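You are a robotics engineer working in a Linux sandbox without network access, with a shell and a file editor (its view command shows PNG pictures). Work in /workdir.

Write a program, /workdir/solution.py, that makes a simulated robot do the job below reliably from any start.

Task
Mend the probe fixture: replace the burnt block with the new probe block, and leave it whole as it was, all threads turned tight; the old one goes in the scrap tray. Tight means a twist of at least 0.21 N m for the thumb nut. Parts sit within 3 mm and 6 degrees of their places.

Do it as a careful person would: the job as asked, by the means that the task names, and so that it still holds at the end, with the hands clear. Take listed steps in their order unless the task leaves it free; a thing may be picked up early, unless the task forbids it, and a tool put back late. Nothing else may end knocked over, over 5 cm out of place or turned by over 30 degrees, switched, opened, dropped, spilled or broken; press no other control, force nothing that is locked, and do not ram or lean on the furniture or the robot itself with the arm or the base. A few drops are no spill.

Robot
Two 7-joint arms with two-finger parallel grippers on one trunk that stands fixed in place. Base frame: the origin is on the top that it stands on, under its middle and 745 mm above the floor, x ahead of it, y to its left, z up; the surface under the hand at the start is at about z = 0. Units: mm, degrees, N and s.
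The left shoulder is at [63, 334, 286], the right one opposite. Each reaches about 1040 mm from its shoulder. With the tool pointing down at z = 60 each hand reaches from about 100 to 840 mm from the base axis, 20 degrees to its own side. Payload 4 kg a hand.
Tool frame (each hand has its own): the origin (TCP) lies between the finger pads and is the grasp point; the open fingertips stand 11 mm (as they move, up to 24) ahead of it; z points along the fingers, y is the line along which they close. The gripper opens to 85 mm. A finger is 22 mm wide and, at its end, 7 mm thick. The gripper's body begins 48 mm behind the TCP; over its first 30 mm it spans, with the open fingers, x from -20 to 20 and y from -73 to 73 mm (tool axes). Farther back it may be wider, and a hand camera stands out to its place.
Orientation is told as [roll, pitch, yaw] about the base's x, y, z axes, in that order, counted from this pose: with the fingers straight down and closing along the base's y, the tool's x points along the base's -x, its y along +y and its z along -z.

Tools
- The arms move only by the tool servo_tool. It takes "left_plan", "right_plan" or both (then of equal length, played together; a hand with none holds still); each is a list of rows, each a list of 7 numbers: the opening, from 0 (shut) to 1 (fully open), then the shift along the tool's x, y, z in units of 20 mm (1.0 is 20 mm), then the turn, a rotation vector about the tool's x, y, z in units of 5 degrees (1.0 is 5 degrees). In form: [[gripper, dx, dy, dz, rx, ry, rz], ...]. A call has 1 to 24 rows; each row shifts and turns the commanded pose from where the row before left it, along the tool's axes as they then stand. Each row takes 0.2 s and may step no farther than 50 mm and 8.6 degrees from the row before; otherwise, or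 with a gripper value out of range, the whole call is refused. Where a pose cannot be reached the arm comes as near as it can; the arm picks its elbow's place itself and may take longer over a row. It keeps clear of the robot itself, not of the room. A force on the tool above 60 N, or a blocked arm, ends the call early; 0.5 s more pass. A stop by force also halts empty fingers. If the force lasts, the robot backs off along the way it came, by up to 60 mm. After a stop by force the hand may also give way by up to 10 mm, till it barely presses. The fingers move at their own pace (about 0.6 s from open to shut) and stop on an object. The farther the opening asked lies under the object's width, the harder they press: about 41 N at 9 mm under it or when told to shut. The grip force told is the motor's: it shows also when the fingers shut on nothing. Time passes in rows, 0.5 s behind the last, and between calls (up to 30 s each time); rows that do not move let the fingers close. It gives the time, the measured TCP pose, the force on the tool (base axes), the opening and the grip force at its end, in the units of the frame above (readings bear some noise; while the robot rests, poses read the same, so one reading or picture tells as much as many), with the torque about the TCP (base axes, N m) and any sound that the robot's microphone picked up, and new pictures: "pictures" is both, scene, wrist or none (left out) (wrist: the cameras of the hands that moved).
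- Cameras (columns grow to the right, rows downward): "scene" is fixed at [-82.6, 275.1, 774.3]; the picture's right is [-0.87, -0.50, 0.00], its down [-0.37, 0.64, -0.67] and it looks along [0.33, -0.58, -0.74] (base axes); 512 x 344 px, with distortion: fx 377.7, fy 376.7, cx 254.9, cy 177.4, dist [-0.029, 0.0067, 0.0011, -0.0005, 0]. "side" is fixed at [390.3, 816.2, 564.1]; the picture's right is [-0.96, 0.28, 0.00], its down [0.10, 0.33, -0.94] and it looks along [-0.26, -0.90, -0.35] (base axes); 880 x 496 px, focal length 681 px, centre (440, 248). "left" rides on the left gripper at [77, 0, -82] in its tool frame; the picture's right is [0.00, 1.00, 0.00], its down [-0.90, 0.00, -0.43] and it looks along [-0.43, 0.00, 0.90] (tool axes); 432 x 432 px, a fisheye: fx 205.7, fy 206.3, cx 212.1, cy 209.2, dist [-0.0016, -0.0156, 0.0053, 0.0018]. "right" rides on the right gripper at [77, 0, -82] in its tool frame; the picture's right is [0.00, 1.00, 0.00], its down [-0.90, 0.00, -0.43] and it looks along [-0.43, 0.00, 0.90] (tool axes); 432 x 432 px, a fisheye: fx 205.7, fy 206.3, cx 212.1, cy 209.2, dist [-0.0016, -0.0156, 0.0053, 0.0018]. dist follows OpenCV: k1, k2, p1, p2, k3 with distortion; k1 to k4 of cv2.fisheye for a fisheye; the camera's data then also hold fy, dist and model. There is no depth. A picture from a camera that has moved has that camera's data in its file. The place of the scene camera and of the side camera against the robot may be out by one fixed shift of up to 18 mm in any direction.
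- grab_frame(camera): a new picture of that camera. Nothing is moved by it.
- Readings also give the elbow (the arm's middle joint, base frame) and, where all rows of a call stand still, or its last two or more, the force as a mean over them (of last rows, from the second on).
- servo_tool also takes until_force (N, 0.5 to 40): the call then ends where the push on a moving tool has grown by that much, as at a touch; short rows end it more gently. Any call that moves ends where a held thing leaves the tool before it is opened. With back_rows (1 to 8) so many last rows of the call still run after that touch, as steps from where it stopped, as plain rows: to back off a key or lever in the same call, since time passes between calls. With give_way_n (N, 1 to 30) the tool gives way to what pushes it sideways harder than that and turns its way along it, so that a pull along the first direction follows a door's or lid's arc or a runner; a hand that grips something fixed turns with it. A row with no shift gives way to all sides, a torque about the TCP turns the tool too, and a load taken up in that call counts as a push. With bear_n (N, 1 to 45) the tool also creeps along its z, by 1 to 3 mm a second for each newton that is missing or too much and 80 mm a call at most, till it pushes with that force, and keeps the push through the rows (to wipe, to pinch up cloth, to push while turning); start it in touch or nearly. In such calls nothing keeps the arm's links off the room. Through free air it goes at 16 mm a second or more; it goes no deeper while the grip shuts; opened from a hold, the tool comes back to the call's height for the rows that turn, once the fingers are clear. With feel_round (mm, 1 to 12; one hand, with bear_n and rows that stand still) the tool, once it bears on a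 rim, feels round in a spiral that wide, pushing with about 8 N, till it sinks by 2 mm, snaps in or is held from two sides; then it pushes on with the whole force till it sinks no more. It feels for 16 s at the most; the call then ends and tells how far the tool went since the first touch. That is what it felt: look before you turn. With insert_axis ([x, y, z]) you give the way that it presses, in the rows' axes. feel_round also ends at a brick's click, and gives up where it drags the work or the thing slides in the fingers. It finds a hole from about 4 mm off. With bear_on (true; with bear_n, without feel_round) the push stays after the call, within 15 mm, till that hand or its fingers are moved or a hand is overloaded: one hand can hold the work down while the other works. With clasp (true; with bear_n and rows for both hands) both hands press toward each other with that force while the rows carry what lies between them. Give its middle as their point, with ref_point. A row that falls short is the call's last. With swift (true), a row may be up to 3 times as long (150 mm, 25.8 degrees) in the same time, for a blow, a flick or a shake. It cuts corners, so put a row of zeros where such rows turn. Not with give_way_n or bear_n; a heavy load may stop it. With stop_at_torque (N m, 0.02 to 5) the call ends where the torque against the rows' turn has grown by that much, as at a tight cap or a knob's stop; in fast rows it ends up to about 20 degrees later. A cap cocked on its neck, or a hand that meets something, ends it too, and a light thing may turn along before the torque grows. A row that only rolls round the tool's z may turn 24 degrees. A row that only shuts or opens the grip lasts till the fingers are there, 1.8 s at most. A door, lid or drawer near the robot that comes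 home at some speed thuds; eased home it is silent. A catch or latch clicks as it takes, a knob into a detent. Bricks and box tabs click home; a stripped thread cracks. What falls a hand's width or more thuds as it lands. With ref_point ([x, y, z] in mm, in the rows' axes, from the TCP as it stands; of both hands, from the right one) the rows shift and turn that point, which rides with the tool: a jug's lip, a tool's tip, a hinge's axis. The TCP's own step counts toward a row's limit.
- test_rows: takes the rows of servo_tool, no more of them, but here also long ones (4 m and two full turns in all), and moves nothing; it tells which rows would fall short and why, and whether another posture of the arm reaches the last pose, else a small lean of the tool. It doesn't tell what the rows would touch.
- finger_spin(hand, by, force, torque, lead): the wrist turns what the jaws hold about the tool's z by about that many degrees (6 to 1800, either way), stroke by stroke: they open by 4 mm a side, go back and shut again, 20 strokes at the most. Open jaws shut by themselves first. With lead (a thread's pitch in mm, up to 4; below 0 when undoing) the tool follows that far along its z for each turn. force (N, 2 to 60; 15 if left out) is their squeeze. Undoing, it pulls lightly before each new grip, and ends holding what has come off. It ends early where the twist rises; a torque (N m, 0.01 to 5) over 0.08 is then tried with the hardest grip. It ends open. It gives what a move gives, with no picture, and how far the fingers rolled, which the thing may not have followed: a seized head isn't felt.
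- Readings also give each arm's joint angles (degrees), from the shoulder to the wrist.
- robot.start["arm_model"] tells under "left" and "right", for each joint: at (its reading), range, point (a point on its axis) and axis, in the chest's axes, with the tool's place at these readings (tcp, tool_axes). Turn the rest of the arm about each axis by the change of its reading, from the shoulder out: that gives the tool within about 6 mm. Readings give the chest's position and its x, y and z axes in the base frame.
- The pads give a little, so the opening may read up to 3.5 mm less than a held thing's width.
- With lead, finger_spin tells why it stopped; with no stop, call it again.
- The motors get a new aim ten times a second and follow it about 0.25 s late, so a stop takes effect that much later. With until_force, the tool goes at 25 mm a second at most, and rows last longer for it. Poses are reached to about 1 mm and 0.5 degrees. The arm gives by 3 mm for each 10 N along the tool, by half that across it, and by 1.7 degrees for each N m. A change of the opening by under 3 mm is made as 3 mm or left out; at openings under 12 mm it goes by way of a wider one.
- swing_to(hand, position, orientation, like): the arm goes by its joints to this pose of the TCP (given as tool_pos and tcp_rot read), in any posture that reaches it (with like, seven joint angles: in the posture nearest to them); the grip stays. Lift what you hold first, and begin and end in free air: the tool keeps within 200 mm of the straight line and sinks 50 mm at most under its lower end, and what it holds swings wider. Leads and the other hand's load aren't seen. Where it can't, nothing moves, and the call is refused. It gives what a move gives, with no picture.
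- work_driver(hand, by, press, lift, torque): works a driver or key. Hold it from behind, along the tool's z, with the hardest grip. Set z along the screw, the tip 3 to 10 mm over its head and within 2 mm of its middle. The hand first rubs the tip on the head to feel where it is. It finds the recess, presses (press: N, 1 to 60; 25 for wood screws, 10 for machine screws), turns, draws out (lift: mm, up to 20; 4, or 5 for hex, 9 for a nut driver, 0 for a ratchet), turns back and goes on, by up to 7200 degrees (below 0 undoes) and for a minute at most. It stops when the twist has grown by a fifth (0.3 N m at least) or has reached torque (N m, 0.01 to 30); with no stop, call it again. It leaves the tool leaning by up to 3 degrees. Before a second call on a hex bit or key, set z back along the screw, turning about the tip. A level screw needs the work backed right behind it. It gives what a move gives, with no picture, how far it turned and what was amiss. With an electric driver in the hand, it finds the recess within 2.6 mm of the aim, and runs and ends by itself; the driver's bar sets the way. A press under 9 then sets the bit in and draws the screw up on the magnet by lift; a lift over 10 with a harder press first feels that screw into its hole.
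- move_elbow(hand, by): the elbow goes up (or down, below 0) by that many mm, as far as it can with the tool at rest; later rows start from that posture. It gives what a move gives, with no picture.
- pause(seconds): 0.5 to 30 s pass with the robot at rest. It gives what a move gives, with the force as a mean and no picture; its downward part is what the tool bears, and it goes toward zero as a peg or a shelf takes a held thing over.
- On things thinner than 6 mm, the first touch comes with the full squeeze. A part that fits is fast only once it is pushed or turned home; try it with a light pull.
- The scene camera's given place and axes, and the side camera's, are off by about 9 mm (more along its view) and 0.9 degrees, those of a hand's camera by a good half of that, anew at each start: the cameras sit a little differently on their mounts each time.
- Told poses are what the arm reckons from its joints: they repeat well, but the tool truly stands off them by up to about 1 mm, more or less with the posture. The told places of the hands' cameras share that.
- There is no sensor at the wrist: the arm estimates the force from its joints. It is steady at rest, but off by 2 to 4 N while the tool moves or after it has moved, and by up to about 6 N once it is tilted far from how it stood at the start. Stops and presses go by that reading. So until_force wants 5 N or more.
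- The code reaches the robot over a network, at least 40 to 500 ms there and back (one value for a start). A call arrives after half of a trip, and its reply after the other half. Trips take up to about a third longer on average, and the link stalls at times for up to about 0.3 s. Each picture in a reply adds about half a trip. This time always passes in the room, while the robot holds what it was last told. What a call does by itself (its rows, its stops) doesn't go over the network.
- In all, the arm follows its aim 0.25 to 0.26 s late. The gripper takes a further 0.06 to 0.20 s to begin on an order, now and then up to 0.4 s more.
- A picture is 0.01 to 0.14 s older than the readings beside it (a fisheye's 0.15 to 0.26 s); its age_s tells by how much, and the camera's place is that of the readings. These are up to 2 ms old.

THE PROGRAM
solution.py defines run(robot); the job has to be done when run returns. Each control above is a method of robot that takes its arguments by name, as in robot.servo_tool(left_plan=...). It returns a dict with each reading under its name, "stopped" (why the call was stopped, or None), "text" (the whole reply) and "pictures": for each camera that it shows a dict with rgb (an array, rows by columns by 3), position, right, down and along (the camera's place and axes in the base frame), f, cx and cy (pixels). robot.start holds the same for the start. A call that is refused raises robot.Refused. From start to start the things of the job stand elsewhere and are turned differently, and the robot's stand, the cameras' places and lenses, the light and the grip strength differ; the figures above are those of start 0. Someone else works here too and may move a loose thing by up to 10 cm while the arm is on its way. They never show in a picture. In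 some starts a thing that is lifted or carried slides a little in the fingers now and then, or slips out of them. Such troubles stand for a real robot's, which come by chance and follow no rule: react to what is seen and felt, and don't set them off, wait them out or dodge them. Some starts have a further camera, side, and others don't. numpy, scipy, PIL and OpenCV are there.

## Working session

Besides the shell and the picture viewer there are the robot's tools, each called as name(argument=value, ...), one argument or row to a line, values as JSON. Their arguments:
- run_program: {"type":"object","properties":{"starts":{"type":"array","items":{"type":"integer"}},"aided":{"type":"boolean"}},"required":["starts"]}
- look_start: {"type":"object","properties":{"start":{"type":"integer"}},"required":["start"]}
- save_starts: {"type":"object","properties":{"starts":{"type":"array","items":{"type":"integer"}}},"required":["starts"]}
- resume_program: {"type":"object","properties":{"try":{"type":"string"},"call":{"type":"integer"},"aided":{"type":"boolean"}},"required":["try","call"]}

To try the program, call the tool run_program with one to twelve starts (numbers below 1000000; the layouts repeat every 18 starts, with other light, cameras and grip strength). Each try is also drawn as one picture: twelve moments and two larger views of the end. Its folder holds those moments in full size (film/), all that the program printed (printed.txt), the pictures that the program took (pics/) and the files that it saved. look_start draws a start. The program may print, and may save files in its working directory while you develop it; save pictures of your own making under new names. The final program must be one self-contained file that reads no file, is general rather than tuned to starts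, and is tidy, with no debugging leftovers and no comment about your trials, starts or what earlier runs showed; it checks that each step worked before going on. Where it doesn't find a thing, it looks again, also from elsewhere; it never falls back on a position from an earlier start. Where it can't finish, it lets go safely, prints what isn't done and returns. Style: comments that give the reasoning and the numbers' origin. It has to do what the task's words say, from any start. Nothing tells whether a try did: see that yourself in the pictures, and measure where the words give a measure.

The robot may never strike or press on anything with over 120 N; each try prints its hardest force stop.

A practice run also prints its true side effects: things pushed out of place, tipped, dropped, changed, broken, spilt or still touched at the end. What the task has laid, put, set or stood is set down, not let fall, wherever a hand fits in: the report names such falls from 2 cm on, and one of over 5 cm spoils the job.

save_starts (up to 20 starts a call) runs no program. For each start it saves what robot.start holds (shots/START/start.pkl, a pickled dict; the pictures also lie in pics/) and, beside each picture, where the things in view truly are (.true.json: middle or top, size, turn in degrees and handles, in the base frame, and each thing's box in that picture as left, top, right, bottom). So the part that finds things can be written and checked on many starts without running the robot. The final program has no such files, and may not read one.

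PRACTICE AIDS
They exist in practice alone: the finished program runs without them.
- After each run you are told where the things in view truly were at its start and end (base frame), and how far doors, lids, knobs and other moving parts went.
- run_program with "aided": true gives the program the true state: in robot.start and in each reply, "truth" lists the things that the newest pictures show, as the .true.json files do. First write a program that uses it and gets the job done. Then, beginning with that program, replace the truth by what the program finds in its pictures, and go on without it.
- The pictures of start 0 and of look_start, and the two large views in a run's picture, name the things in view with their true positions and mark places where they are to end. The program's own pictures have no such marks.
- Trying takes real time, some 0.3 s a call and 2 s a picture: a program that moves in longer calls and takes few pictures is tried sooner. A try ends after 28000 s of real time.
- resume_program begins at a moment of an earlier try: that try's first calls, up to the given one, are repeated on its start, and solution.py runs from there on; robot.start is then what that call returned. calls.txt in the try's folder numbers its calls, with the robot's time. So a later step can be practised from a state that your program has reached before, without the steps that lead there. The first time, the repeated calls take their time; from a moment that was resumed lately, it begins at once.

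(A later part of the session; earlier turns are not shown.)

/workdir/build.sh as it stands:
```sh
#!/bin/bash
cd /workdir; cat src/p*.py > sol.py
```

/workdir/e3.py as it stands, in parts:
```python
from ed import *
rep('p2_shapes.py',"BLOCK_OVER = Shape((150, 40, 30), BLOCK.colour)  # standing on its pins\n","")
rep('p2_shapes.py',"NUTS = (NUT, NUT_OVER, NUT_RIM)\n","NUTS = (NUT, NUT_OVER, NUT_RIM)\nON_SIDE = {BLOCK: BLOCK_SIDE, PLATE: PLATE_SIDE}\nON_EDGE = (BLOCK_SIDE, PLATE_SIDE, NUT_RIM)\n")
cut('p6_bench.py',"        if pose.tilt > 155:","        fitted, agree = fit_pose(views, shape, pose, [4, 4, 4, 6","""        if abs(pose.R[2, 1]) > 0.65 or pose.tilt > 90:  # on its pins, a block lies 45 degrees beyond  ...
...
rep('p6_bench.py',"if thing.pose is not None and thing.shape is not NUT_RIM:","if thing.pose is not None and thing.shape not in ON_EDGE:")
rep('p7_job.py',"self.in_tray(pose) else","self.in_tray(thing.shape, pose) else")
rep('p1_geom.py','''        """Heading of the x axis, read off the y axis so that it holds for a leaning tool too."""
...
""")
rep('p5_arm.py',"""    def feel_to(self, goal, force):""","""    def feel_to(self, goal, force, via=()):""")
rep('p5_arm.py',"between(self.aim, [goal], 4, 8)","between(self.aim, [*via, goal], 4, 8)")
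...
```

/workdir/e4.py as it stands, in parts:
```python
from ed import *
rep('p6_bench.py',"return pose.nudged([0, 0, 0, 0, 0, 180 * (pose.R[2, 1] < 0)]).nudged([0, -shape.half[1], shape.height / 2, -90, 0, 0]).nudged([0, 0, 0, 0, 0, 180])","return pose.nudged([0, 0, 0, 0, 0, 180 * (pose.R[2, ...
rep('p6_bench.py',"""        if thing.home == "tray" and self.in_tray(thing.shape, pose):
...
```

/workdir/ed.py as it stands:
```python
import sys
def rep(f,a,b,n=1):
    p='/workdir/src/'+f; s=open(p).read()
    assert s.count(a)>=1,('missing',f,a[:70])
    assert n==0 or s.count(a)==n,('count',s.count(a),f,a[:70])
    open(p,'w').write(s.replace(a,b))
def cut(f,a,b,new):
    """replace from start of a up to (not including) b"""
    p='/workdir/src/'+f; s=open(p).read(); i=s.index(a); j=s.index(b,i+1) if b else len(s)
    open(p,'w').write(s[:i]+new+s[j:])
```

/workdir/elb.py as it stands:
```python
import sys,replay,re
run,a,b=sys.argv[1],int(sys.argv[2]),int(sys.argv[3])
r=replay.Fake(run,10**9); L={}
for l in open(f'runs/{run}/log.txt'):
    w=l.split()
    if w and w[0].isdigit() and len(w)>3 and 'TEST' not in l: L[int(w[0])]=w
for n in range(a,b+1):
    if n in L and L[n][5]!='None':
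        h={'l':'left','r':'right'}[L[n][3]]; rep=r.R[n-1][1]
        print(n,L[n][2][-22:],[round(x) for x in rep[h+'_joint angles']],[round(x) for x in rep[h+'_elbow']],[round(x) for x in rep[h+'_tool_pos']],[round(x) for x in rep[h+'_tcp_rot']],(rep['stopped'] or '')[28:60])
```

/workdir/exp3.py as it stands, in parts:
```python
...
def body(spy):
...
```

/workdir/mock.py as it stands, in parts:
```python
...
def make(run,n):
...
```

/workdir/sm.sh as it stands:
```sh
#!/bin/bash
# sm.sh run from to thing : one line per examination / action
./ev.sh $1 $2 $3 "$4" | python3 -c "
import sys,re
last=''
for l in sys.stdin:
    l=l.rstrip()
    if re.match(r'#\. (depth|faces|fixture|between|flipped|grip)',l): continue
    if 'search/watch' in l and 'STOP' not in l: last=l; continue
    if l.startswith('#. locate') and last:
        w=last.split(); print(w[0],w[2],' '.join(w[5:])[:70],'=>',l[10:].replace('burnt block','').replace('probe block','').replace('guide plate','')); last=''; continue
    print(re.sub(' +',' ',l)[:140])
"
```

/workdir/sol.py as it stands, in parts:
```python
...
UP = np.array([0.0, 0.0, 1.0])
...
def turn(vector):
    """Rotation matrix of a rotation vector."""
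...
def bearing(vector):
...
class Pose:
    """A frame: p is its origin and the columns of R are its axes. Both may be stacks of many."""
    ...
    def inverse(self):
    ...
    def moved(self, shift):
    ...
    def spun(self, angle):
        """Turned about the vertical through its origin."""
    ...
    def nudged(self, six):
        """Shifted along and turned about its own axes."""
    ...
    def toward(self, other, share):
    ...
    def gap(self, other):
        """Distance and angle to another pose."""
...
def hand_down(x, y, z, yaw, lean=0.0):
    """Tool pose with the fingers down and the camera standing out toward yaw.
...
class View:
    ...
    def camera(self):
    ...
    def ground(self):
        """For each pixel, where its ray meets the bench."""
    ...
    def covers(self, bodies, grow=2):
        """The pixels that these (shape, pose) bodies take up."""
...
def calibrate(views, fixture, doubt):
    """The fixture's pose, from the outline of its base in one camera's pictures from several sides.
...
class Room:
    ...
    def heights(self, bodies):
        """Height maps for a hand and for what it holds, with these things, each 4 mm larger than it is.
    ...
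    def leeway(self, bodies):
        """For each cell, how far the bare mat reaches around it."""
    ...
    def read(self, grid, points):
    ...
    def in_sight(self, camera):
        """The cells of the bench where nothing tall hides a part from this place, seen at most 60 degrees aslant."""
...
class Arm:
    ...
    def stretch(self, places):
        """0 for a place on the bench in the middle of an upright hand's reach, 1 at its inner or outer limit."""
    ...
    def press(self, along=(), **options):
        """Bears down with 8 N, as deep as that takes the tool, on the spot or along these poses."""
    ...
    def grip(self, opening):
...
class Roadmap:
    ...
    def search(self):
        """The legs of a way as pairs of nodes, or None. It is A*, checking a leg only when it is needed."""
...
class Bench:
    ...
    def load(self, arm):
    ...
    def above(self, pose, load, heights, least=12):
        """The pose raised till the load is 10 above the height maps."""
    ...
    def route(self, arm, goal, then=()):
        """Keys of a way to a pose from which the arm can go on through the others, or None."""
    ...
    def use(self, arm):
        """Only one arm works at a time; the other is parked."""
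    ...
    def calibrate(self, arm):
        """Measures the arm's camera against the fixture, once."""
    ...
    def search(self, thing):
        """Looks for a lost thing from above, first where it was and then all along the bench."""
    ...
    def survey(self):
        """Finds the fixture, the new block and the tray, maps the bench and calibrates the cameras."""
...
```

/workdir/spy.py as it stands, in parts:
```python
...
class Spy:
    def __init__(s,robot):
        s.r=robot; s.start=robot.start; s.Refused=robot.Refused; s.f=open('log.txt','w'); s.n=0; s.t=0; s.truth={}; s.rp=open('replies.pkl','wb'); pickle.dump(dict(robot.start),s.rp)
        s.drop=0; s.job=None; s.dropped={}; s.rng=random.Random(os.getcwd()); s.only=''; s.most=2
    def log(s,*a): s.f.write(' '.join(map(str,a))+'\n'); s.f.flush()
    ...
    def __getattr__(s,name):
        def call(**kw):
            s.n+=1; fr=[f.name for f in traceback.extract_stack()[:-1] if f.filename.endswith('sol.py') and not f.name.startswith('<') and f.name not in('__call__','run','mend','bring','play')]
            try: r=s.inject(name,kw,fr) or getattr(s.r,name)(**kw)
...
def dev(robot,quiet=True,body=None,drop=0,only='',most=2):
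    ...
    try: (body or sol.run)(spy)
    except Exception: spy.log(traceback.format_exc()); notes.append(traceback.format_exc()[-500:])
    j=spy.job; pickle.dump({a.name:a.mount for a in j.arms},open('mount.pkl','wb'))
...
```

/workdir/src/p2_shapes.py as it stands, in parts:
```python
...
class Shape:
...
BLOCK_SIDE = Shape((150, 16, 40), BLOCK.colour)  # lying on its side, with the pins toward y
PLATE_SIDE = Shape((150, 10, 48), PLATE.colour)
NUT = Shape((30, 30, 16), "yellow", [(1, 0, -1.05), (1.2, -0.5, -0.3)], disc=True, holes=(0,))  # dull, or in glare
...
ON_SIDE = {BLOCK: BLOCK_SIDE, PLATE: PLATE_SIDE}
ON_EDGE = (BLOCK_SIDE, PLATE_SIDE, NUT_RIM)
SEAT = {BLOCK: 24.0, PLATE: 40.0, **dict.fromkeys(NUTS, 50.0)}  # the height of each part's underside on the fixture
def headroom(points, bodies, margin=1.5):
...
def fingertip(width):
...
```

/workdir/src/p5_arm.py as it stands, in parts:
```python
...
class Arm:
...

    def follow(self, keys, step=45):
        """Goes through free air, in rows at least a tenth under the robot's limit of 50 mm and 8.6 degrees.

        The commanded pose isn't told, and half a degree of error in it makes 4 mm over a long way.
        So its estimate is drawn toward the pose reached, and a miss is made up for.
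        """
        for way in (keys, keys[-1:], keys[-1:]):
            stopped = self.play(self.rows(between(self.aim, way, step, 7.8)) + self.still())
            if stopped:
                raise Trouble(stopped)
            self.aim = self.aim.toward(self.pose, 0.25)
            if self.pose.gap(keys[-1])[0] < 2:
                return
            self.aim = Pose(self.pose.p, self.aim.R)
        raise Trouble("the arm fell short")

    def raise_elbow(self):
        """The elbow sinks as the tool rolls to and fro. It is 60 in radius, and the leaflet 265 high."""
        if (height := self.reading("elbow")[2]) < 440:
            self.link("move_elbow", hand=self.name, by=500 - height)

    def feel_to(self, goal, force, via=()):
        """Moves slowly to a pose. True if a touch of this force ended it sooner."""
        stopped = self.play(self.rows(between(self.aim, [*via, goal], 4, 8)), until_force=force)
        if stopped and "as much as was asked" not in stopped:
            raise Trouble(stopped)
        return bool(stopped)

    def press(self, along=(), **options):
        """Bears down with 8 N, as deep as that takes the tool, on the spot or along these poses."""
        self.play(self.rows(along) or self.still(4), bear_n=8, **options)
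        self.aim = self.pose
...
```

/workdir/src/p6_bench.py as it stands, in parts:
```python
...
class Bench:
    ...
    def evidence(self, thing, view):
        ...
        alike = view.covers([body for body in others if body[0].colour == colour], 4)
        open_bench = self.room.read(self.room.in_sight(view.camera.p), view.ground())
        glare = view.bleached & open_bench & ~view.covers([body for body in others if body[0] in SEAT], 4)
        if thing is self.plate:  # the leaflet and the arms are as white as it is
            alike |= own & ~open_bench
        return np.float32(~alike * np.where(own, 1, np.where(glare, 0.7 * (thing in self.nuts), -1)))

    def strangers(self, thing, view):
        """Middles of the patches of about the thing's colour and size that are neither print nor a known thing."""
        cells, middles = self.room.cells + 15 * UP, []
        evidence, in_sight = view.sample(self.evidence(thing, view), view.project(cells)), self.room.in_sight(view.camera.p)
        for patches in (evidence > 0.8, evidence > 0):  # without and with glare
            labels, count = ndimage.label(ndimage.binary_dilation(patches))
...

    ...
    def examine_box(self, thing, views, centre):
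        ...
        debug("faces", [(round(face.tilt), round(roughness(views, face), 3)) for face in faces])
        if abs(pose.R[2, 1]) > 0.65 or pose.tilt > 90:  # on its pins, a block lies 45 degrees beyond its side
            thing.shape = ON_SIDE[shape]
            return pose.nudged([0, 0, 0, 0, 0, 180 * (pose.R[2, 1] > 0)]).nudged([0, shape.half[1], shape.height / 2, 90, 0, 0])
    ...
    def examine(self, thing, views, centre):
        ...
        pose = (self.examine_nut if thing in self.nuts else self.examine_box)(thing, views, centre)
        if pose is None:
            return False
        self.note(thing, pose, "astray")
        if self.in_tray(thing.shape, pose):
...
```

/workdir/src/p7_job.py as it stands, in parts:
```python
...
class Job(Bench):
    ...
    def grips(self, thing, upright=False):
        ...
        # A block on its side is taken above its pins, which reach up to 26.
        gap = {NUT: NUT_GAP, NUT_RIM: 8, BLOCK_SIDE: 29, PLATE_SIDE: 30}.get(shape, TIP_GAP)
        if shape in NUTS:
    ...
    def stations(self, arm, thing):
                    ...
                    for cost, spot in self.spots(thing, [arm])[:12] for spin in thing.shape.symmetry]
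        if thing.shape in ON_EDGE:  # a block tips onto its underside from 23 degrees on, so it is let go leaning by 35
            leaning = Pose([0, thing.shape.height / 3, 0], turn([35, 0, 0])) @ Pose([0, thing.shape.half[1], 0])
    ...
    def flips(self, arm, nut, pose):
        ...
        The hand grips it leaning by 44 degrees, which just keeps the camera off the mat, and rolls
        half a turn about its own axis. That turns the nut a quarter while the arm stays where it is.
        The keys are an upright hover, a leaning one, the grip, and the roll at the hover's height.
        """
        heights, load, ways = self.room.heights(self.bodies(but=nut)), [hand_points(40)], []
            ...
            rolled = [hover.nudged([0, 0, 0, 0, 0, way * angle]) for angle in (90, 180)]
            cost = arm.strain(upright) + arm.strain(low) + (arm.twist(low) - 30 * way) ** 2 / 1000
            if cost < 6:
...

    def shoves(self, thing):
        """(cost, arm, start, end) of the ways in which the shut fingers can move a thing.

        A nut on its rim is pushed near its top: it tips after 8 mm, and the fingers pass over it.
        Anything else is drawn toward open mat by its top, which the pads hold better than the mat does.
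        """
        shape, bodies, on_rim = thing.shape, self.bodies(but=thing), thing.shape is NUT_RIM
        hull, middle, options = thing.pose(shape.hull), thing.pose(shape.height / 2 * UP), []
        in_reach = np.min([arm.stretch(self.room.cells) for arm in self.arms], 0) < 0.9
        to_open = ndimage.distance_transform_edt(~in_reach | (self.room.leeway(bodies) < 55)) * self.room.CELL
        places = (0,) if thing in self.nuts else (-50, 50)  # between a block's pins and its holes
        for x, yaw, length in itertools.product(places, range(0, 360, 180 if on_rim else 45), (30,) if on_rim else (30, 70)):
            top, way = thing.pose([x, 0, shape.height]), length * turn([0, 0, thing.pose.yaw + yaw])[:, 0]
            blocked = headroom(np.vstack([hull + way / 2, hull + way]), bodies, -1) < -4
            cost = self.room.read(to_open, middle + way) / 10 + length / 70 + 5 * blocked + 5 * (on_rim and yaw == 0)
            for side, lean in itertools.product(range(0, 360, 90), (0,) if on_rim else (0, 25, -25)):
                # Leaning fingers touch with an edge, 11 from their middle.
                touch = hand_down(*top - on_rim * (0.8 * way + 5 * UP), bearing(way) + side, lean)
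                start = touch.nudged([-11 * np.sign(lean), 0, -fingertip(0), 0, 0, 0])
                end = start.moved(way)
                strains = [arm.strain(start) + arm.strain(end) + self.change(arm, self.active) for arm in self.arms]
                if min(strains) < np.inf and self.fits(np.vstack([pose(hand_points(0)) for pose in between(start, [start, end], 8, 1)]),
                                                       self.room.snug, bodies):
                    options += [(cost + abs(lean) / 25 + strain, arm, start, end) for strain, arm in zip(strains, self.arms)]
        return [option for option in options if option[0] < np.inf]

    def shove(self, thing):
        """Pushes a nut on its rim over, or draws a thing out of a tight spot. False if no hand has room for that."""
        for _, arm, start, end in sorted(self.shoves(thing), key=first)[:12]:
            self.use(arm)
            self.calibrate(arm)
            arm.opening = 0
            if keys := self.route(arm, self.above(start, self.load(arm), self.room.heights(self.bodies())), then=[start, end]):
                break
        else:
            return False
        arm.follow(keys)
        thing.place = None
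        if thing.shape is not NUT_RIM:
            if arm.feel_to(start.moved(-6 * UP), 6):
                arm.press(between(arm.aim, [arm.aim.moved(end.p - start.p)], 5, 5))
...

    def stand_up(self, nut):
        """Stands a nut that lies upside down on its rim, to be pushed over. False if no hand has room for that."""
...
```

View /tmp/a.png

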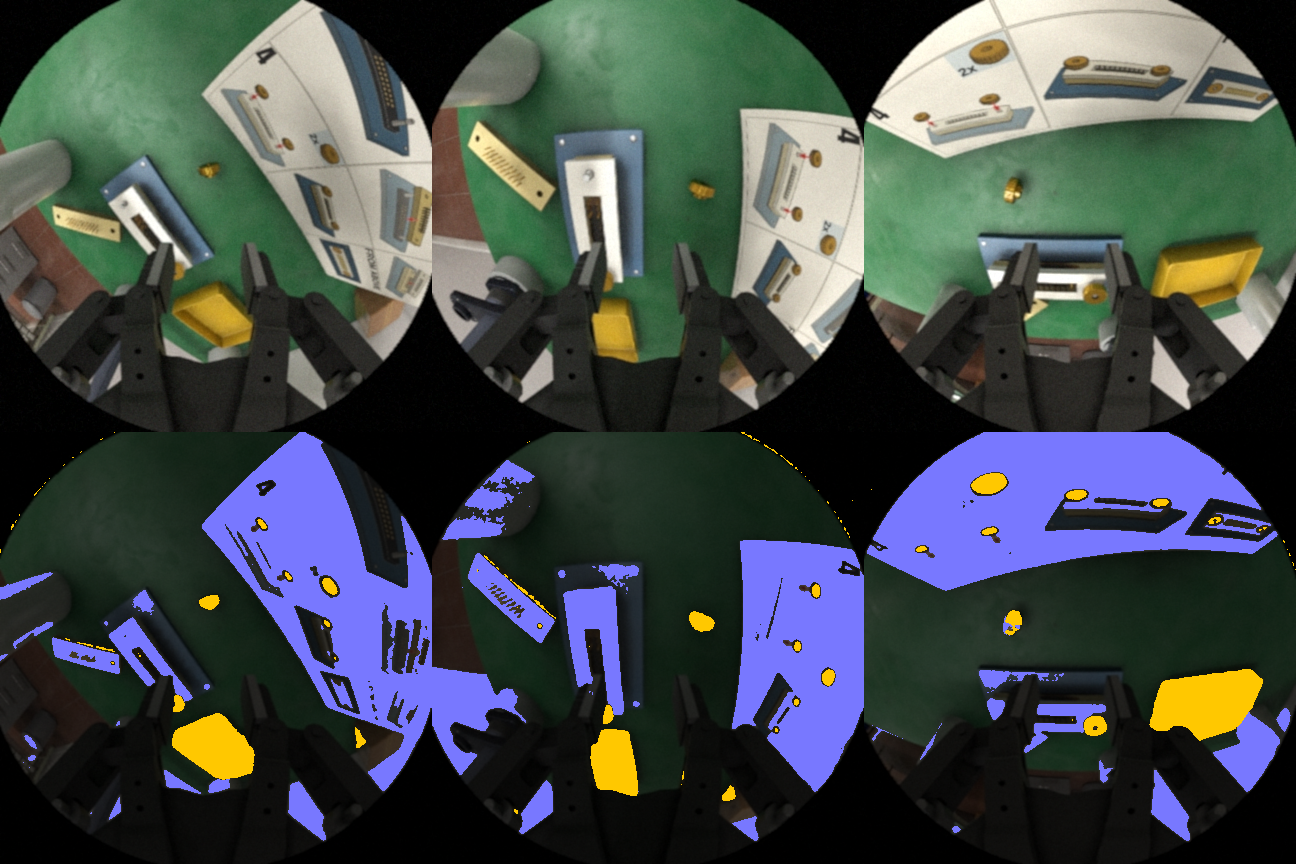

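```bash
cd /workdir && ./sm.sh 028_start9 150 330 burnt | head -12; cat > /tmp/e.py <<'EOF'
import sys; sys.path.insert(0,'/workdir')
from ed import *
rep('p7_job.py','5 * (on_rim and yaw == 0)','10 * (on_rim and yaw != 0)')
rep('p7_job.py','(arm.twist(low) - 30 * way) ** 2 / 1000','(arm.twist(low) - 100 * way) ** 2 / 1500')
rep('p7_job.py','''        half a turn about its own axis. That turns the nut a quarter while the arm stays where it is.
''','''        half a turn about its own axis. That turns the nut a quarter while the arm stays where it is.
        It leans aside, since in line with the forearm a roll would swing the elbow down.
''')
cut('p6_bench.py','        open_bench = self.room.read(','    def strangers','''        if thing is self.plate:  # the leaflet and the arms are as white as it is
            alike |= own & ~self.room.read(self.room.in_sight(view.camera.p), view.ground())
        evidence = np.where(own, 1, np.float32(-1))
        if thing in self.nuts:  # glare may bleach a nut's top, but leaves some yellow within 12 pixels
            glare = view.bleached & ~own & (ndimage.distance_transform_edt(~own | alike) < 12)
            evidence[glare & ~view.covers([body for body in others if body[0] in SEAT], 4)] = 0.7
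        return evidence * ~alike

''')
rep('p6_bench.py','''        if pose is None:
            return False
        self.note(thing, pose, "astray")''','''        if pose is None or self.room.read(self.room.snug, pose.p) > 60:  # that is print on the leaflet or a carton
            return False
        self.note(thing, pose, "astray")''')
rep('p6_bench.py','''        if abs(pose.R[2, 1]) > 0.65 or pose.tilt > 90:  # on its pins, a block lies 45 degrees beyond its side
''','''        if pose.tilt > 157:  # on its pins a block stands level, or tips by 45 degrees onto an edge
            thing.shape = BLOCK_OVER
            return pose.nudged([0, 0, shape.reach, 180, 0, 0])
        if abs(pose.R[2, 1]) > 0.65 or pose.tilt > 90:
''')
rep('p2_shapes.py','''PLATE_SIDE = ''','''BLOCK_OVER = Shape((150, 40, 30), BLOCK.colour)  # standing on its pins
PLATE_SIDE = ''')
rep('p2_shapes.py','ON_EDGE = (BLOCK_SIDE, PLATE_SIDE, NUT_RIM)','ON_EDGE = (BLOCK_SIDE, BLOCK_OVER, PLATE_SIDE, NUT_RIM)')
rep('p7_job.py','BLOCK_SIDE: 29, PLATE_SIDE: 30}','BLOCK_SIDE: 29, BLOCK_OVER: 16, PLATE_SIDE: 30}')
rep('p7_job.py','''# a block tips onto its underside from 23 degrees on, so it is let go leaning by 35''','''# a block tips off its side or its pins from 23 degrees on, so it is let go leaning by 35''')
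# elbow guard
cut('p5_arm.py','    def follow(self, keys, step=45):','    def feel_to(','''    def follow(self, keys, step=45):
        """Goes through free air, in rows at least a tenth under the robot's limit of 50 mm and 8.6 degrees.

        The commanded pose isn't told, and half a degree of error in it makes 4 mm over a long way.
        So its estimate is drawn toward the pose reached, and a miss is made up for.
        """
        for way in (keys, keys[-1:], keys[-1:]):
            poses = between(self.aim, way, step, 7.8) + way[-1:]
            while poses:
                count = 24 if self.elbow_gap() > 140 else 6  # the elbow may move by 20 a row
                if stopped := self.play(self.rows(poses[:count])):
                    raise Trouble(stopped)
                if poses := poses[count:]:
                    self.raise_elbow()
            self.aim = self.aim.toward(self.pose, 0.25)
            if self.pose.gap(keys[-1])[0] < 2:
                return
            self.aim = Pose(self.pose.p, self.aim.R)
        raise Trouble("the arm fell short")

    def elbow_gap(self):
        """How far the elbow, 60 in radius, is from the wall or over the leaflet's ridge."""
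        _, y, z = self.reading("elbow")
        return min(self.wall - self.side * (y - self.shoulder[1]), z - 265) - 60

    def raise_elbow(self):
        """The elbow swings aside and down as the tool rolls to and fro."""
        if (gap := self.elbow_gap()) < 100:
            self.link("move_elbow", hand=self.name, by=175 - gap)

''')
EOF
python3 /tmp/e.py && ./build.sh && python3 -c "import sol"; grep -h move_elbow runs/024*/log.txt | head -3; grep -c raise_elbow runs/02[478]*/log.txt | grep -v ":0" | tr '\n' ' '
```

```text
159 l burnt[205,77,15]-115/180 =>  [203.3  82.2   8.5] 65 22 0.86 0.97 0.0
178 l burnt[216,101,15]-115/180 =>  [219.1 101.6  10.7] 65 21 0.91 0.98 0.0
198 l burnt[184,121,15]-95/135 =>  [182.8 123.2  11.5] 85 40 0.87 0.99 0.0
218 l burnt[187,124,15]-94/135 =>  [187.2 125.9  11.2] 86 39 0.87 0.99 0.0
238 l burnt[192,128,15]-92/135 =>  [191.8 129.6  11.8] 88 41 0.9 1.0 0.0
256 l burnt[197,132,15]-90/135 =>  [196.9 133.1  11.8] 89 41 0.83 0.99 0.0
274 l burnt[202,136,15]-88/135 =>  [201.2 137.4  12. ] 92 42 0.84 1.0 0.0
282 pick/approach/calibrate/watch r @125,-14,145/-90 w85.3 burnt[202,136,15]-88/135
285 pick/approach/calibrate/watch r @125,-14,145/-180 w85.3 burnt[202,136,15]-88/135
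289 pick/approach/calibrate/watch r @126,-14,145/-0 w85.3 burnt[202,136,15]-88/135
#. calibrated right 3 0.93 [ 1.2 2.6 -5.8 0.2 0.4 -0.1] [127. -14.1 0. ]
308 r burnt[211,143,15]-84/135 =>  [211.8 140.6  11.2] 96 39 0.87 0.97 0.0
runs/024_start0/log.txt:1 runs/024_start2/log.txt:1 runs/027_start6/log.txt:3 runs/028_start14/log.txt:7 runs/028_start3/log.txt:4 
```

```bash
cd /workdir && cat > /tmp/e.py <<'EOF'
import sys; sys.path.insert(0,'/workdir')
from ed import *
cut('p7_job.py','    def shoves(self, thing):','    def stand_up(self, nut):','''    def shoves(self, thing):
        """(cost, whether it is a push, the fingertips' place, their way) of the moves that may get a thing to lie better.

        A part on edge is pushed 5 under its top, so that it tips onto its underside; the fingers start
        at least 5 away. A flat one is drawn along by its top, which the pads hold better than the mat does.
        """
        shape, pose = thing.shape, thing.pose
        tips = {NUT_RIM: (0, 180), BLOCK_SIDE: (270,), BLOCK_OVER: (90, 270), PLATE_SIDE: (90, 270)}.get(shape, ())
        for x, yaw in itertools.product((0,) if thing in self.nuts else (-50, 50), range(0, 360, 45)):  # clear of a block's pins
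            own, way = (turn([0, 0, angle])[:, 0] for angle in (yaw, yaw + pose.yaw))
            if yaw in tips:  # a nut that is tipped away from its collar lands upside down
                edge = pose([x, 0, shape.height] - own * shape.size / 2)
                yield -10 * (yaw != 180), True, edge - 19 * way - 5 * UP, (30 if shape is NUT_RIM else 45) * way
            if shape is not NUT_RIM:
                yield from ((length / 70, False, pose([x, 0, shape.height]), length * way) for length in (30, 70))

    def shove(self, thing):
        """Moves a thing with the shut fingers, toward open mat if it can. False if no hand has room for that."""
        bodies, hull, options = self.bodies(but=thing), thing.pose(thing.shape.hull), []
        in_reach = np.min([arm.stretch(self.room.cells) for arm in self.arms], 0) < 0.9
        to_open = ndimage.distance_transform_edt(~in_reach | (self.room.leeway(bodies) < 55)) * self.room.CELL
        for cost, push, place, way in self.shoves(thing):
            blocked = headroom(np.vstack([hull + way / 2, hull + way]), bodies, -1) < -4
            cost += self.room.read(to_open, hull.mean(0) + way) / 10 + 5 * blocked
            for side, lean in itertools.product(range(0, 360, 90), (0, 25, -25)):
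                # Leaning fingers touch with an edge, 11 from their middle.
                start = hand_down(*place, bearing(way) + side, lean).nudged([-11 * np.sign(lean), 0, -fingertip(0), 0, 0, 0])
                end = start.moved(way)
                strains = [arm.strain(start) + arm.strain(end) + self.change(arm, self.active) for arm in self.arms]
                if min(strains) == np.inf or push and lean and side % 180 == 0:
                    continue
                if self.fits(np.vstack([pose(hand_points(0)) for pose in between(start, [start, end], 8, 1)]), self.room.snug, bodies):
                    options += [(cost + abs(lean) / 25 + strain, arm, push, start, end)
                                for strain, arm in zip(strains, self.arms) if strain < np.inf]
        for _, arm, push, start, end in sorted(options, key=first)[:16]:
            self.use(arm)
            self.calibrate(arm)
            arm.opening = 0
            if keys := self.route(arm, self.above(start, self.load(arm), self.room.heights(self.bodies())), then=[start, end]):
                break
        else:
            return False
        arm.follow(keys)
        thing.place = None
        if push and not arm.feel_to(start, TOUCH):
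            arm.feel_to(end, TOUCH)
            arm.feel_to(arm.aim.toward(start, 0.2), TOUCH)
        elif not push and arm.feel_to(start.moved(-6 * UP), 6):
            arm.press(between(arm.aim, [arm.aim.moved(end.p - start.p)], 5, 5))
        self.rise(arm)
        return True

''')
EOF
python3 /tmp/e.py && ./build.sh && python3 -c "import sol" && cat > exp4.py <<'EOF'
# dev: lays a block on its side / on its pins on the mat and lets the program right it by pushes alone
import sys,random,os,re; sys.path.insert(0,'/workdir')
import numpy as np
def body(spy):
    import sol
    from sol import Trouble,UP,flat,Pose,turn,norm
    j=sol.Job(spy); j.survey(); th=j.fresh; rng=random.Random(os.getcwd()); res=[]
    approach=j.approach; j.approach=lambda t,g: None if t.shape in sol.ON_EDGE else approach(t,g)
    for k in range(5):
        th.stops=[]
        while th.place!='hand':
            try: j.search(th) if th.place is None else j.pick(th,'mat')
            except Trouble as e: sol.print('Trouble',e); j.back_off(th)
        arm=j.active; o=j.spots(th,[arm])[:12]; a=rng.choice([40,50,55])
        opts=[(c+rng.random()*3,s.spun(sp)@Pose([0,0,rng.choice([45,60,75])],turn([a,0,0]))) for c,s in o for sp in (0,180)]
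        i,keys=j.carry(arm,th,th.grip,opts)
        if keys is None: j.set_aside(arm,th); continue
        try: arm.follow(keys,24); arm.grip(85)
        except Trouble: pass
        th.pose,th.place=arm.pose@th.grip.inverse(),None; j.back_off(th); spy.log('#. DROP',k); seq=[]
        for _ in range(8):
            try:
                j.search(th); seq.append(f"{[n for n in('BLOCK','BLOCK_SIDE','BLOCK_OVER') if getattr(sol,n) is th.shape][0][6:]}{th.pose.tilt:.0f}")
                if th.shape is sol.BLOCK: break
                j.pick(th,'mat')
            except Trouble as e: seq.append(str(e)[:30]); j.back_off(th)
        res.append(' '.join(seq))
    print(res); j.finish()
EOF
cat > solution.py <<'EOF'
import sys,os,re; sys.path.insert(0,'/workdir')
import spy, exp2, exp4
def run(robot):
    s=int(re.findall(r'\d+',os.getcwd())[-1])
    spy.dev(robot,body=exp4.body if s in(2,4) else exp2.make({1:'burnt',9:'burnt',3:'nut2',5:'nut',8:'nut',14:'nut2'}[s],6))
EOF
```

```text
(no output)
```

run_program(
  starts=[2,4,1,9,3,5,8,14],
  aided=true,
)

```text
start 2: the program ran to its end; ended at 2844 s after 2208 calls; force stops 0; side effects: none; picture: runs/029_start2/film.png
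truly, at the start (base frame, mm): probe block middle [154.0, 152.0, 15.0], turned -4.0 degrees; guide plate middle [177.0, -165.0, 45.0], turned -90.0 degrees; thumb nut middle [177.0, -103.0, 58.0], turned -90.0 degrees; thumb nut middle [177.0, -227.0, 58.0], turned -90.0 degrees; burnt block middle [177.0, -165.0, 39.0], turned -90.0 degrees; scrap tray top [226.0, -447.0, 4.0], turned -59.0 degrees; leaflet middle [470.0, -124.0, 133.0], turned -94.0 degrees; small pin carton middle [537.0, -665.0, 50.0], turned -89.0 degrees; scrap tray middle [226.0, -447.0, 20.0], turned -59.0 degrees; small probe carton middle [547.0, 255.0, 50.0], turned -86.0 degrees
truly, at the end (base frame, mm): probe block middle [132.0, 164.0, 15.0], turned -11.0 degrees; guide plate middle [177.0, -165.0, 45.0], turned -90.0 degrees; thumb nut middle [177.0, -103.0, 58.0], turned -90.0 degrees; thumb nut middle [177.0, -227.0, 58.0], turned -90.0 degrees; burnt block middle [177.0, -165.0, 39.0], turned -90.0 degrees; scrap tray top [226.0, -447.0, 4.0], turned -59.0 degrees
[2206] Trouble the arm fell short
                                        ~~~~~~~~~~^^^^
  File "/workdir/sol.py", line 1886, in back_off
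    self.rise(arm, least=0)
    ~~~~~~~~~^^^^^^^^^^^^^^
  File "/workdir/sol.py", line 1809, in rise
    arm.follow([self.above(arm.aim, self.load(arm), self.room.heights(self.bodies()), least)])
    ~~~~~~~~~~^^^^^^^^^^^^^^^^^^^^^^^^^^^^^^^^^^^^^^^^^^^^^^^^^^^^^^^^^^^^^^^^^^^^^^^^^^^^^^^^
  File "/workdir/sol.py", line 816, in follow
    raise Trouble(stopped)
sol.Trouble: the arm fell short

sim 2844.4 real 2369 injected 0

start 4: the program ran to its end; ended at 25720 s after 20768 calls; force stops 0; side effects: side carton was pushed out of place; picture: runs/029_start4/film.png
truly, at the start (base frame, mm): probe block middle [250.0, 361.0, 15.0], turned -3.0 degrees; guide plate middle [177.0, 135.0, 45.0], turned -90.0 degrees; thumb nut middle [177.0, 197.0, 58.0], turned -90.0 degrees; thumb nut middle [177.0, 73.0, 58.0], turned -90.0 degrees; burnt block middle [177.0, 135.0, 39.0], turned -90.0 degrees; scrap tray top [118.0, -132.0, 4.0], turned -93.0 degrees; leaflet middle [467.0, 78.0, 133.0], turned -102.0 degrees; small probe carton middle [547.0, 555.0, 50.0], turned -86.0 degrees; scrap tray middle [118.0, -132.0, 20.0], turned -93.0 degrees
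truly, at the end (base frame, mm): probe block middle [536.0, 492.0, 15.0], turned 108.0 degrees; guide plate middle [177.0, 135.0, 45.0], turned -90.0 degrees; thumb nut middle [177.0, 197.0, 58.0], turned -90.0 degrees; thumb nut middle [177.0, 73.0, 58.0], turned -90.0 degrees; burnt block middle [177.0, 135.0, 39.0], turned -90.0 degrees; scrap tray top [118.0, -132.0, 4.0], turned -93.0 degrees
[20766] Trouble the arm fell short
                                        ~~~~~~~~~~^^^^
  File "/workdir/sol.py", line 1886, in back_off
    self.rise(arm, least=0)
    ~~~~~~~~~^^^^^^^^^^^^^^
  File "/workdir/sol.py", line 1809, in rise
    arm.follow([self.above(arm.aim, self.load(arm), self.room.heights(self.bodies()), least)])
    ~~~~~~~~~~^^^^^^^^^^^^^^^^^^^^^^^^^^^^^^^^^^^^^^^^^^^^^^^^^^^^^^^^^^^^^^^^^^^^^^^^^^^^^^^^
  File "/workdir/sol.py", line 816, in follow
    raise Trouble(stopped)
sol.Trouble: the arm fell short

sim 25720.0 real 22136 injected 0

start 1: the program ran to its end; ended at 1607 s after 1125 calls; force stops 0; side effects: none; picture: runs/029_start1/film.png
truly, at the start (base frame, mm): probe block middle [152.0, 46.0, 15.0], turned 51.0 degrees; guide plate middle [177.0, -265.0, 45.0], turned -90.0 degrees; thumb nut middle [177.0, -203.0, 58.0], turned -90.0 degrees; thumb nut middle [177.0, -327.0, 58.0], turned -90.0 degrees; burnt block middle [177.0, -265.0, 39.0], turned -90.0 degrees; scrap tray top [129.0, -573.0, 4.0], turned -62.0 degrees; leaflet middle [371.0, -310.0, 133.0], turned -81.0 degrees; small probe carton middle [547.0, 155.0, 50.0], turned -86.0 degrees; small pin carton middle [537.0, -765.0, 50.0], turned -89.0 degrees
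truly, at the end (base frame, mm): probe block middle [140.0, 53.0, 15.0], turned 62.0 degrees; guide plate middle [64.0, -153.0, 5.0], turned -105.0 degrees; thumb nut middle [184.0, 32.0, 8.0], turned -114.0 degrees; thumb nut middle [175.0, -105.0, 8.0], turned 164.0 degrees; burnt block middle [320.0, 52.0, 15.0], turned -16.0 degrees; scrap tray top [128.0, -569.0, 4.0], turned -62.0 degrees; long red sleeve middle [165.0, 361.0, 20.0], turned -90.0 degrees; long red sleeve middle [129.0, 361.0, 20.0], turned -90.0 degrees; leaflet middle [387.0, 561.0, 133.0], turned -89.0 degrees; small probe carton middle [547.0, 155.0, 50.0], turned -86.0 degrees
burnt [13, 50, 97, 569, 155, 140]
[867] burnt block: stopped in row 5 (left hand): the held thing left the tool; the commanded pose is now the measure
[930] Trouble stopped in row 3 (left hand): the arm was blocked (upper arm on something outside); the commanded pose
sim 1606.8 real 985 injected 0

start 9: the program ran to its end; ended at 2327 s after 1610 calls; force stops 0; side effects: none; picture: runs/029_start9/film.png
truly, at the start (base frame, mm): probe block middle [73.0, 166.0, 15.0], turned 47.0 degrees; guide plate middle [127.0, -15.0, 45.0], turned -90.0 degrees; thumb nut middle [127.0, 47.0, 58.0], turned -90.0 degrees; thumb nut middle [127.0, -77.0, 58.0], turned -90.0 degrees; burnt block middle [127.0, -15.0, 39.0], turned -90.0 degrees; scrap tray top [212.0, -315.0, 4.0], turned -103.0 degrees; small pin carton middle [487.0, -515.0, 50.0], turned -89.0 degrees; leaflet middle [346.0, 55.0, 133.0], turned -103.0 degrees; scrap tray middle [212.0, -315.0, 20.0], turned -103.0 degrees
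truly, at the end (base frame, mm): probe block middle [73.0, 166.0, 15.0], turned 47.0 degrees; guide plate middle [-32.0, -152.0, 5.0], turned -90.0 degrees; thumb nut middle [32.0, -168.0, 8.0], turned -141.0 degrees; thumb nut middle [112.0, -169.0, 8.0], turned -167.0 degrees; burnt block middle [245.0, 12.0, 15.0], turned -99.0 degrees; scrap tray top [212.0, -315.0, 4.0], turned -103.0 degrees; scrap tray middle [212.0, -315.0, 20.0], turned -103.0 degrees; small pin carton middle [487.0, -515.0, 50.0], turned -89.0 degrees
burnt [18, 52, 'the burnt block could not be brought to the mat']
[404] burnt block: no hand can get at the burnt block.
[1007] burnt block: the burnt block is nowhere to be seen.
[1322] burnt block: no hand can get at the burnt block.
[1379] burnt block: no hand can get at the burnt block.
[1578] burnt block: no hand can get at the burnt block.
[1605] burnt block: no hand can get at the burnt block.
sim 2326.9 real 1581 injected 0

start 3: the program ran to its end; ended at 806 s after 420 calls; force stops 0; side effects: none; picture: runs/029_start3/film.png
truly, at the start (base frame, mm): probe block middle [94.0, -112.0, 15.0], turned 10.0 degrees; guide plate middle [177.0, -265.0, 45.0], turned -90.0 degrees; thumb nut middle [177.0, -203.0, 58.0], turned -90.0 degrees; thumb nut middle [177.0, -327.0, 58.0], turned -90.0 degrees; burnt block middle [177.0, -265.0, 39.0], turned -90.0 degrees; scrap tray top [117.0, -540.0, 4.0], turned -69.0 degrees; leaflet middle [404.0, -191.0, 133.0], turned -109.0 degrees; small probe carton middle [547.0, 155.0, 50.0], turned -86.0 degrees; small pin carton middle [537.0, -765.0, 50.0], turned -89.0 degrees
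truly, at the end (base frame, mm): probe block middle [94.0, -112.0, 15.0], turned 10.0 degrees; guide plate middle [177.0, -265.0, 45.0], turned -90.0 degrees; thumb nut middle [202.0, -137.0, 8.0], turned -132.0 degrees; thumb nut middle [177.0, -327.0, 58.0], turned -90.0 degrees; burnt block middle [177.0, -265.0, 39.0], turned -90.0 degrees; scrap tray top [117.0, -540.0, 4.0], turned -69.0 degrees; long red sleeve middle [165.0, 329.0, 20.0], turned -90.0 degrees; long red sleeve middle [129.0, 329.0, 20.0], turned -90.0 degrees; leaflet middle [386.0, 565.0, 133.0], turned -90.0 degrees; small probe carton middle [547.0, 155.0, 50.0], turned -86.0 degrees
nut2 [57, 21, 85, 21, 52, 23]

sim 805.4 real 478 injected 0

start 5: the program ran to its end; ended at 626 s after 407 calls; force stops 0; side effects: none; picture: runs/029_start5/film.png
truly, at the start (base frame, mm): probe block middle [161.0, -26.0, 15.0], turned -169.0 degrees; guide plate middle [177.0, -265.0, 45.0], turned -90.0 degrees; thumb nut middle [177.0, -203.0, 58.0], turned -90.0 degrees; thumb nut middle [177.0, -327.0, 58.0], turned -90.0 degrees; burnt block middle [177.0, -265.0, 39.0], turned -90.0 degrees; scrap tray top [162.0, -571.0, 4.0], turned -89.0 degrees; small probe carton middle [547.0, 155.0, 50.0], turned -86.0 degrees; leaflet middle [366.0, -341.0, 133.0], turned -85.0 degrees; small pin carton middle [537.0, -765.0, 50.0], turned -89.0 degrees; scrap tray middle [162.0, -571.0, 20.0], turned -89.0 degrees
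truly, at the end (base frame, mm): probe block middle [161.0, -26.0, 15.0], turned -169.0 degrees; guide plate middle [177.0, -265.0, 45.0], turned -90.0 degrees; thumb nut middle [177.0, -203.0, 58.0], turned -90.0 degrees; thumb nut middle [214.0, -273.0, 29.0], turned 90.0 degrees; burnt block middle [177.0, -265.0, 39.0], turned -90.0 degrees; scrap tray top [162.0, -571.0, 4.0], turned -89.0 degrees; leaflet middle [366.0, -341.0, 133.0], turned -85.0 degrees
nut [40, 38, 44, 'the thumb nut is nowhere to be seen']

sim 626.4 real 391 injected 0

start 8: the program ran to its end; ended at 700 s after 476 calls; force stops 0; side effects: pf nut on the floor; picture: runs/029_start8/film.png
truly, at the start (base frame, mm): probe block middle [46.0, 114.0, 15.0], turned -166.0 degrees; guide plate middle [177.0, -65.0, 45.0], turned -90.0 degrees; thumb nut middle [177.0, -3.0, 58.0], turned -90.0 degrees; thumb nut middle [177.0, -127.0, 58.0], turned -90.0 degrees; burnt block middle [177.0, -65.0, 39.0], turned -90.0 degrees; scrap tray top [197.0, -371.0, 4.0], turned -95.0 degrees; small pin carton middle [537.0, -565.0, 50.0], turned -89.0 degrees; leaflet middle [372.0, 10.0, 133.0], turned -73.0 degrees; scrap tray middle [197.0, -371.0, 20.0], turned -95.0 degrees
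truly, at the end (base frame, mm): probe block middle [46.0, 114.0, 15.0], turned -166.0 degrees; guide plate middle [177.0, -65.0, 45.0], turned -90.0 degrees; thumb nut middle [177.0, -3.0, 58.0], turned -90.0 degrees; thumb nut middle [-774.0, 1618.0, -730.0], turned -66.0 degrees; burnt block middle [177.0, -65.0, 39.0], turned -90.0 degrees; scrap tray top [197.0, -371.0, 4.0], turned -95.0 degrees; scrap tray middle [197.0, -371.0, 20.0], turned -95.0 degrees; leaflet middle [384.0, 14.0, 133.0], turned -75.0 degrees
nut [15, 15, 'the thumb nut is nowhere to be seen']
[156] Trouble stopped in row 20 (left hand): the arm was blocked (upper arm on something outside); the commanded pos
sim 699.5 real 523 injected 0

start 14: the program ran to its end; ended at 803 s after 417 calls; force stops 0; side effects: none; picture: runs/029_start14/film.png
truly, at the start (base frame, mm): probe block middle [53.0, 207.0, 15.0], turned 138.0 degrees; guide plate middle [177.0, 135.0, 45.0], turned -90.0 degrees; thumb nut middle [177.0, 197.0, 58.0], turned -90.0 degrees; thumb nut middle [177.0, 73.0, 58.0], turned -90.0 degrees; burnt block middle [177.0, 135.0, 39.0], turned -90.0 degrees; scrap tray top [149.0, -130.0, 4.0], turned -87.0 degrees; leaflet middle [466.0, 73.0, 133.0], turned -81.0 degrees; small probe carton middle [547.0, 555.0, 50.0], turned -86.0 degrees; scrap tray middle [149.0, -130.0, 20.0], turned -87.0 degrees; long red sleeve middle [165.0, 729.0, 20.0], turned -90.0 degrees
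truly, at the end (base frame, mm): probe block middle [53.0, 207.0, 15.0], turned 138.0 degrees; guide plate middle [177.0, 135.0, 45.0], turned -90.0 degrees; thumb nut middle [274.0, 187.0, 8.0], turned 43.0 degrees; thumb nut middle [177.0, 73.0, 58.0], turned -90.0 degrees; burnt block middle [177.0, 135.0, 39.0], turned -90.0 degrees; scrap tray top [149.0, -130.0, 4.0], turned -87.0 degrees; scrap tray middle [149.0, -130.0, 20.0], turned -87.0 degrees; small pin carton middle [537.0, -365.0, 50.0], turned -89.0 degrees; leaflet middle [466.0, 73.0, 133.0], turned -81.0 degrees
nut2 [66, 50, 21, 23, 49, 22]
[100] thumb nut: stopped in row 16 (right hand): the held thing left the tool; the commanded pose is now the measure
[284] Trouble stopped in row 3 (right hand): the held thing left the tool; the commanded pose is now the measured on
sim 803.1 real 476 injected 0
```

```bash
cd /workdir; du -sh runs/029_start4; df -h . | tail -1; grep -n "DROP" runs/029_start4/log.txt | head; ./sm.sh 029_start4 20 260 probe | cut -c1-130 | head -24; ./sm.sh 029_start2 20 160 probe | cut -c1-130 | head -14
```

```text
2.4G	runs/029_start4
/dev/vda        252G  9.8G   72G  12% /
20 survey/calibrate/watch r probe[250,361,15]-3/0
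24 survey/calibrate/watch r @180,141,145/150 w85.1 probe[250,361,15]-3/0
28 survey/calibrate/watch r @180,211,145/30 w85.1 probe[250,361,15]-3/0
#. calibrated right 6 0.84 [ 0.5 3.3 -3.8 -0.6 -0. 0.6] [177.4 134.1 0. ]
38 pick/approach/calibrate/watch l @248,134,144/60 w85.1 probe[250,361,15]-3/0 (1 tests failed)
41 pick/approach/calibrate/watch l @179,65,144/180 w85.1 probe[250,361,15]-3/0
44 pick/approach/calibrate/watch l @248,135,144/-90 w85.1 probe[250,361,15]-3/0
#. calibrated left 4 0.77 [ 3.6 2.7 6.1 0.6 -0.5 0.2] [176.9 134.5 0. ]
77 l probe[242,312,15]-14/0 =>  [240.2 312.8   1.1] -14 3 0.97 0.96 0.0
#. fitted [241.5 312.6 -1.3] -14 0.3 1.0
114 l probe[254,289,15]-15/0 =>  [253.5 289.8   0.3] -15 0 0.97 0.98 0.0
#. fitted [254. 289.8 -2.1] -15 0.3 1.0
154 r probe[284,283,15]-15/0 =>  [284.6 282.4   0.7] -15 0 0.95 0.97 0.0
#. fitted [284.7 282.8 -1.8] -15 0.6 1.0
194 l probe[298,259,15]-16/0 =>  [297.2 258.4   1. ] -16 1 0.97 0.97 0.0
#. fitted [298.3 258.5 -1.2] -16 0.3 1.0
233 l probe[326,251,15]-16/0 =>  [324.2 250.6   0.5] -16 0 0.79 0.97 0.0
#. fitted [325.5 250.5 -2. ] -16 0.2 1.0
22 survey/calibrate/watch l @180,-169,145/-150 w85.1 probe[154,152,15]-4/0
26 survey/calibrate/watch l @180,-169,144/-30 w85.1 probe[154,152,15]-4/0
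#. calibrated left 6 0.83 [-1.9 1.1 9.6 -0.1 0.5 -0.1] [ 177. -164.9 0. ]
33 pick/approach/calibrate/watch r @247,-164,145/-60 w85.1 probe[154,152,15]-4/0
36 pick/approach/calibrate/watch r @177,-94,146/-180 w85.1 probe[154,152,15]-4/0
39 pick/approach/calibrate/watch r @246,-94,146/90 w85.1 probe[154,152,15]-4/0
#. calibrated right 4 0.79 [ 0.1 5.6 2.6 -0.4 0.8 -0.2] [ 177.2 -165. 0. ]
79 r probe[150,128,15]1/0 =>  [150.1 128.4   1.5] 1 1 1.02 0.99 0.0
#. fitted [150.3 128.2 -1.5] 1 0.2 1.0
120 r probe[122,129,15]1/0 =>  [122.3 128.9   0.8] 1 0 1.02 0.99 0.0
#. fitted [122.1 128.8 -1.4] 1 0.3 1.0
```

```bash
cd /workdir && rm -rf runs/029_start4/pics runs/029_start4/replies.pkl runs/029_start2/pics && python3 - <<'EOF'
s=open('/workdir/spy.py').read()
s=s.replace("            s.n+=1; fr=","            if s.n>s.limit or time.time()-s.t0>s.limit*1.1: raise RuntimeError('dev limit')\n            s.n+=1; fr=")
s=s.replace("s.drop=0; s.job=None;","s.limit=1100; s.t0=time.time(); s.drop=0; s.job=None;")
s=s.replace("notes.append(traceback.format_exc()[-500:])","notes.append(traceback.format_exc()[-160:])")
open('/workdir/spy.py','w').write(s)
EOF
python3 elb.py 029_start8 149 160; ./sm.sh 029_start8 120 230 thumb | sed 's/thumb\[177,-3,58\]-90\/0//' | cut -c1-120| head -14; echo; python3 elb.py 029_start1 924 931
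```

```text
150 pick/stand_up/follow [100, 38, 8, 102, -8, 41, 48] [22, 75, 619] [24, -130, 70] [0, 0, 45] 
152 pick/stand_up/follow [33, 62, -54, 128, -20, -11, 95] [375, 136, 487] [24, -130, 48] [0, 44, 45] 
153 pick/stand_up/feel_to [33, 66, -53, 128, -17, -14, 96] [384, 126, 460] [23, -129, 27] [0, 44, 45] 
154 pick/stand_up/grip [33, 66, -53, 128, -17, -13, 96] [384, 127, 460] [23, -129, 27] [0, 44, 45] 
155 pick/stand_up/follow [32, 64, -57, 128, -32, -13, 78] [385, 140, 474] [24, -130, 49] [25, 37, 84] 
156 pick/stand_up/follow [24, 82, -78, 128, -68, -36, -12] [443, 169, 354] [30, -132, 54] [17, -40, -159] ): the arm was blocked (upper ar
157 back_off/rise/follow [24, 82, -78, 128, -68, -36, -12] [443, 169, 354] [30, -132, 54] [17, -40, -159] 
159 set_aside/follow [35, 72, -78, 114, -105, -47, 51] [391, 110, 424] [28, -131, 55] [19, -18, 162] 
160 ide/follow/raise_elbow [39, 60, -64, 114, -120, -31, 62] [346, 110, 502] [28, -131, 55] [19, -18, 162] 
121 pick l @175,-229,26/89 w52.0  thumb[176,-228,8]121/180
126 set_aside/measure_grip l @256,-216,38/90 w30.0  thumb[257,-216,20]123/180
131 set_aside l @255,-216,51/90 w52.0
#. remeasure thumb nut 1.0 [0.5 0. ]
135 pick l @256,-217,54/120 w52.0
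#. remeasure thumb nut 1.0 [0.7 0.1]
138 pick l @257,-216,26/120 w52.0
143 set_aside/measure_grip l @16,-136,37/90 w30.0  thumb[16,-136,20]93/180
148 set_aside l @15,-137,51/90 w52.0  thumb[16,-137,8]93/180
#. remeasure thumb nut 1.0 [1.8 0. ]
151 pick/stand_up l @24,-130,70/45 w40.8  thumb[16,-137,8]93/180
#. remeasure thumb nut 1.0 [0.5 0. ]
156 pick/stand_up/follow @30,-132,54/-159 w29.2 STOP stopped in row 20 (left hand): the arm was blocked (upper arm on so
## Trouble stopped in row 20 (left hand): the arm was blocked (upper arm on something outside); the commanded pose is no

929 pick/approach/follow [-14, 49, -60, 124, -107, -28, 160] [365, 412, 564] [391, 76, 63] [0, 20, 104] 
930 pick/approach/follow [-21, 84, -101, 119, -96, -77, 175] [446, 492, 336] [398, 81, 85] [-3, 19, 85] : the arm was blocked (upper arm
931 back_off/grip [-21, 84, -101, 119, -96, -77, 175] [446, 492, 336] [398, 81, 85] [-2, 19, 85] 
```

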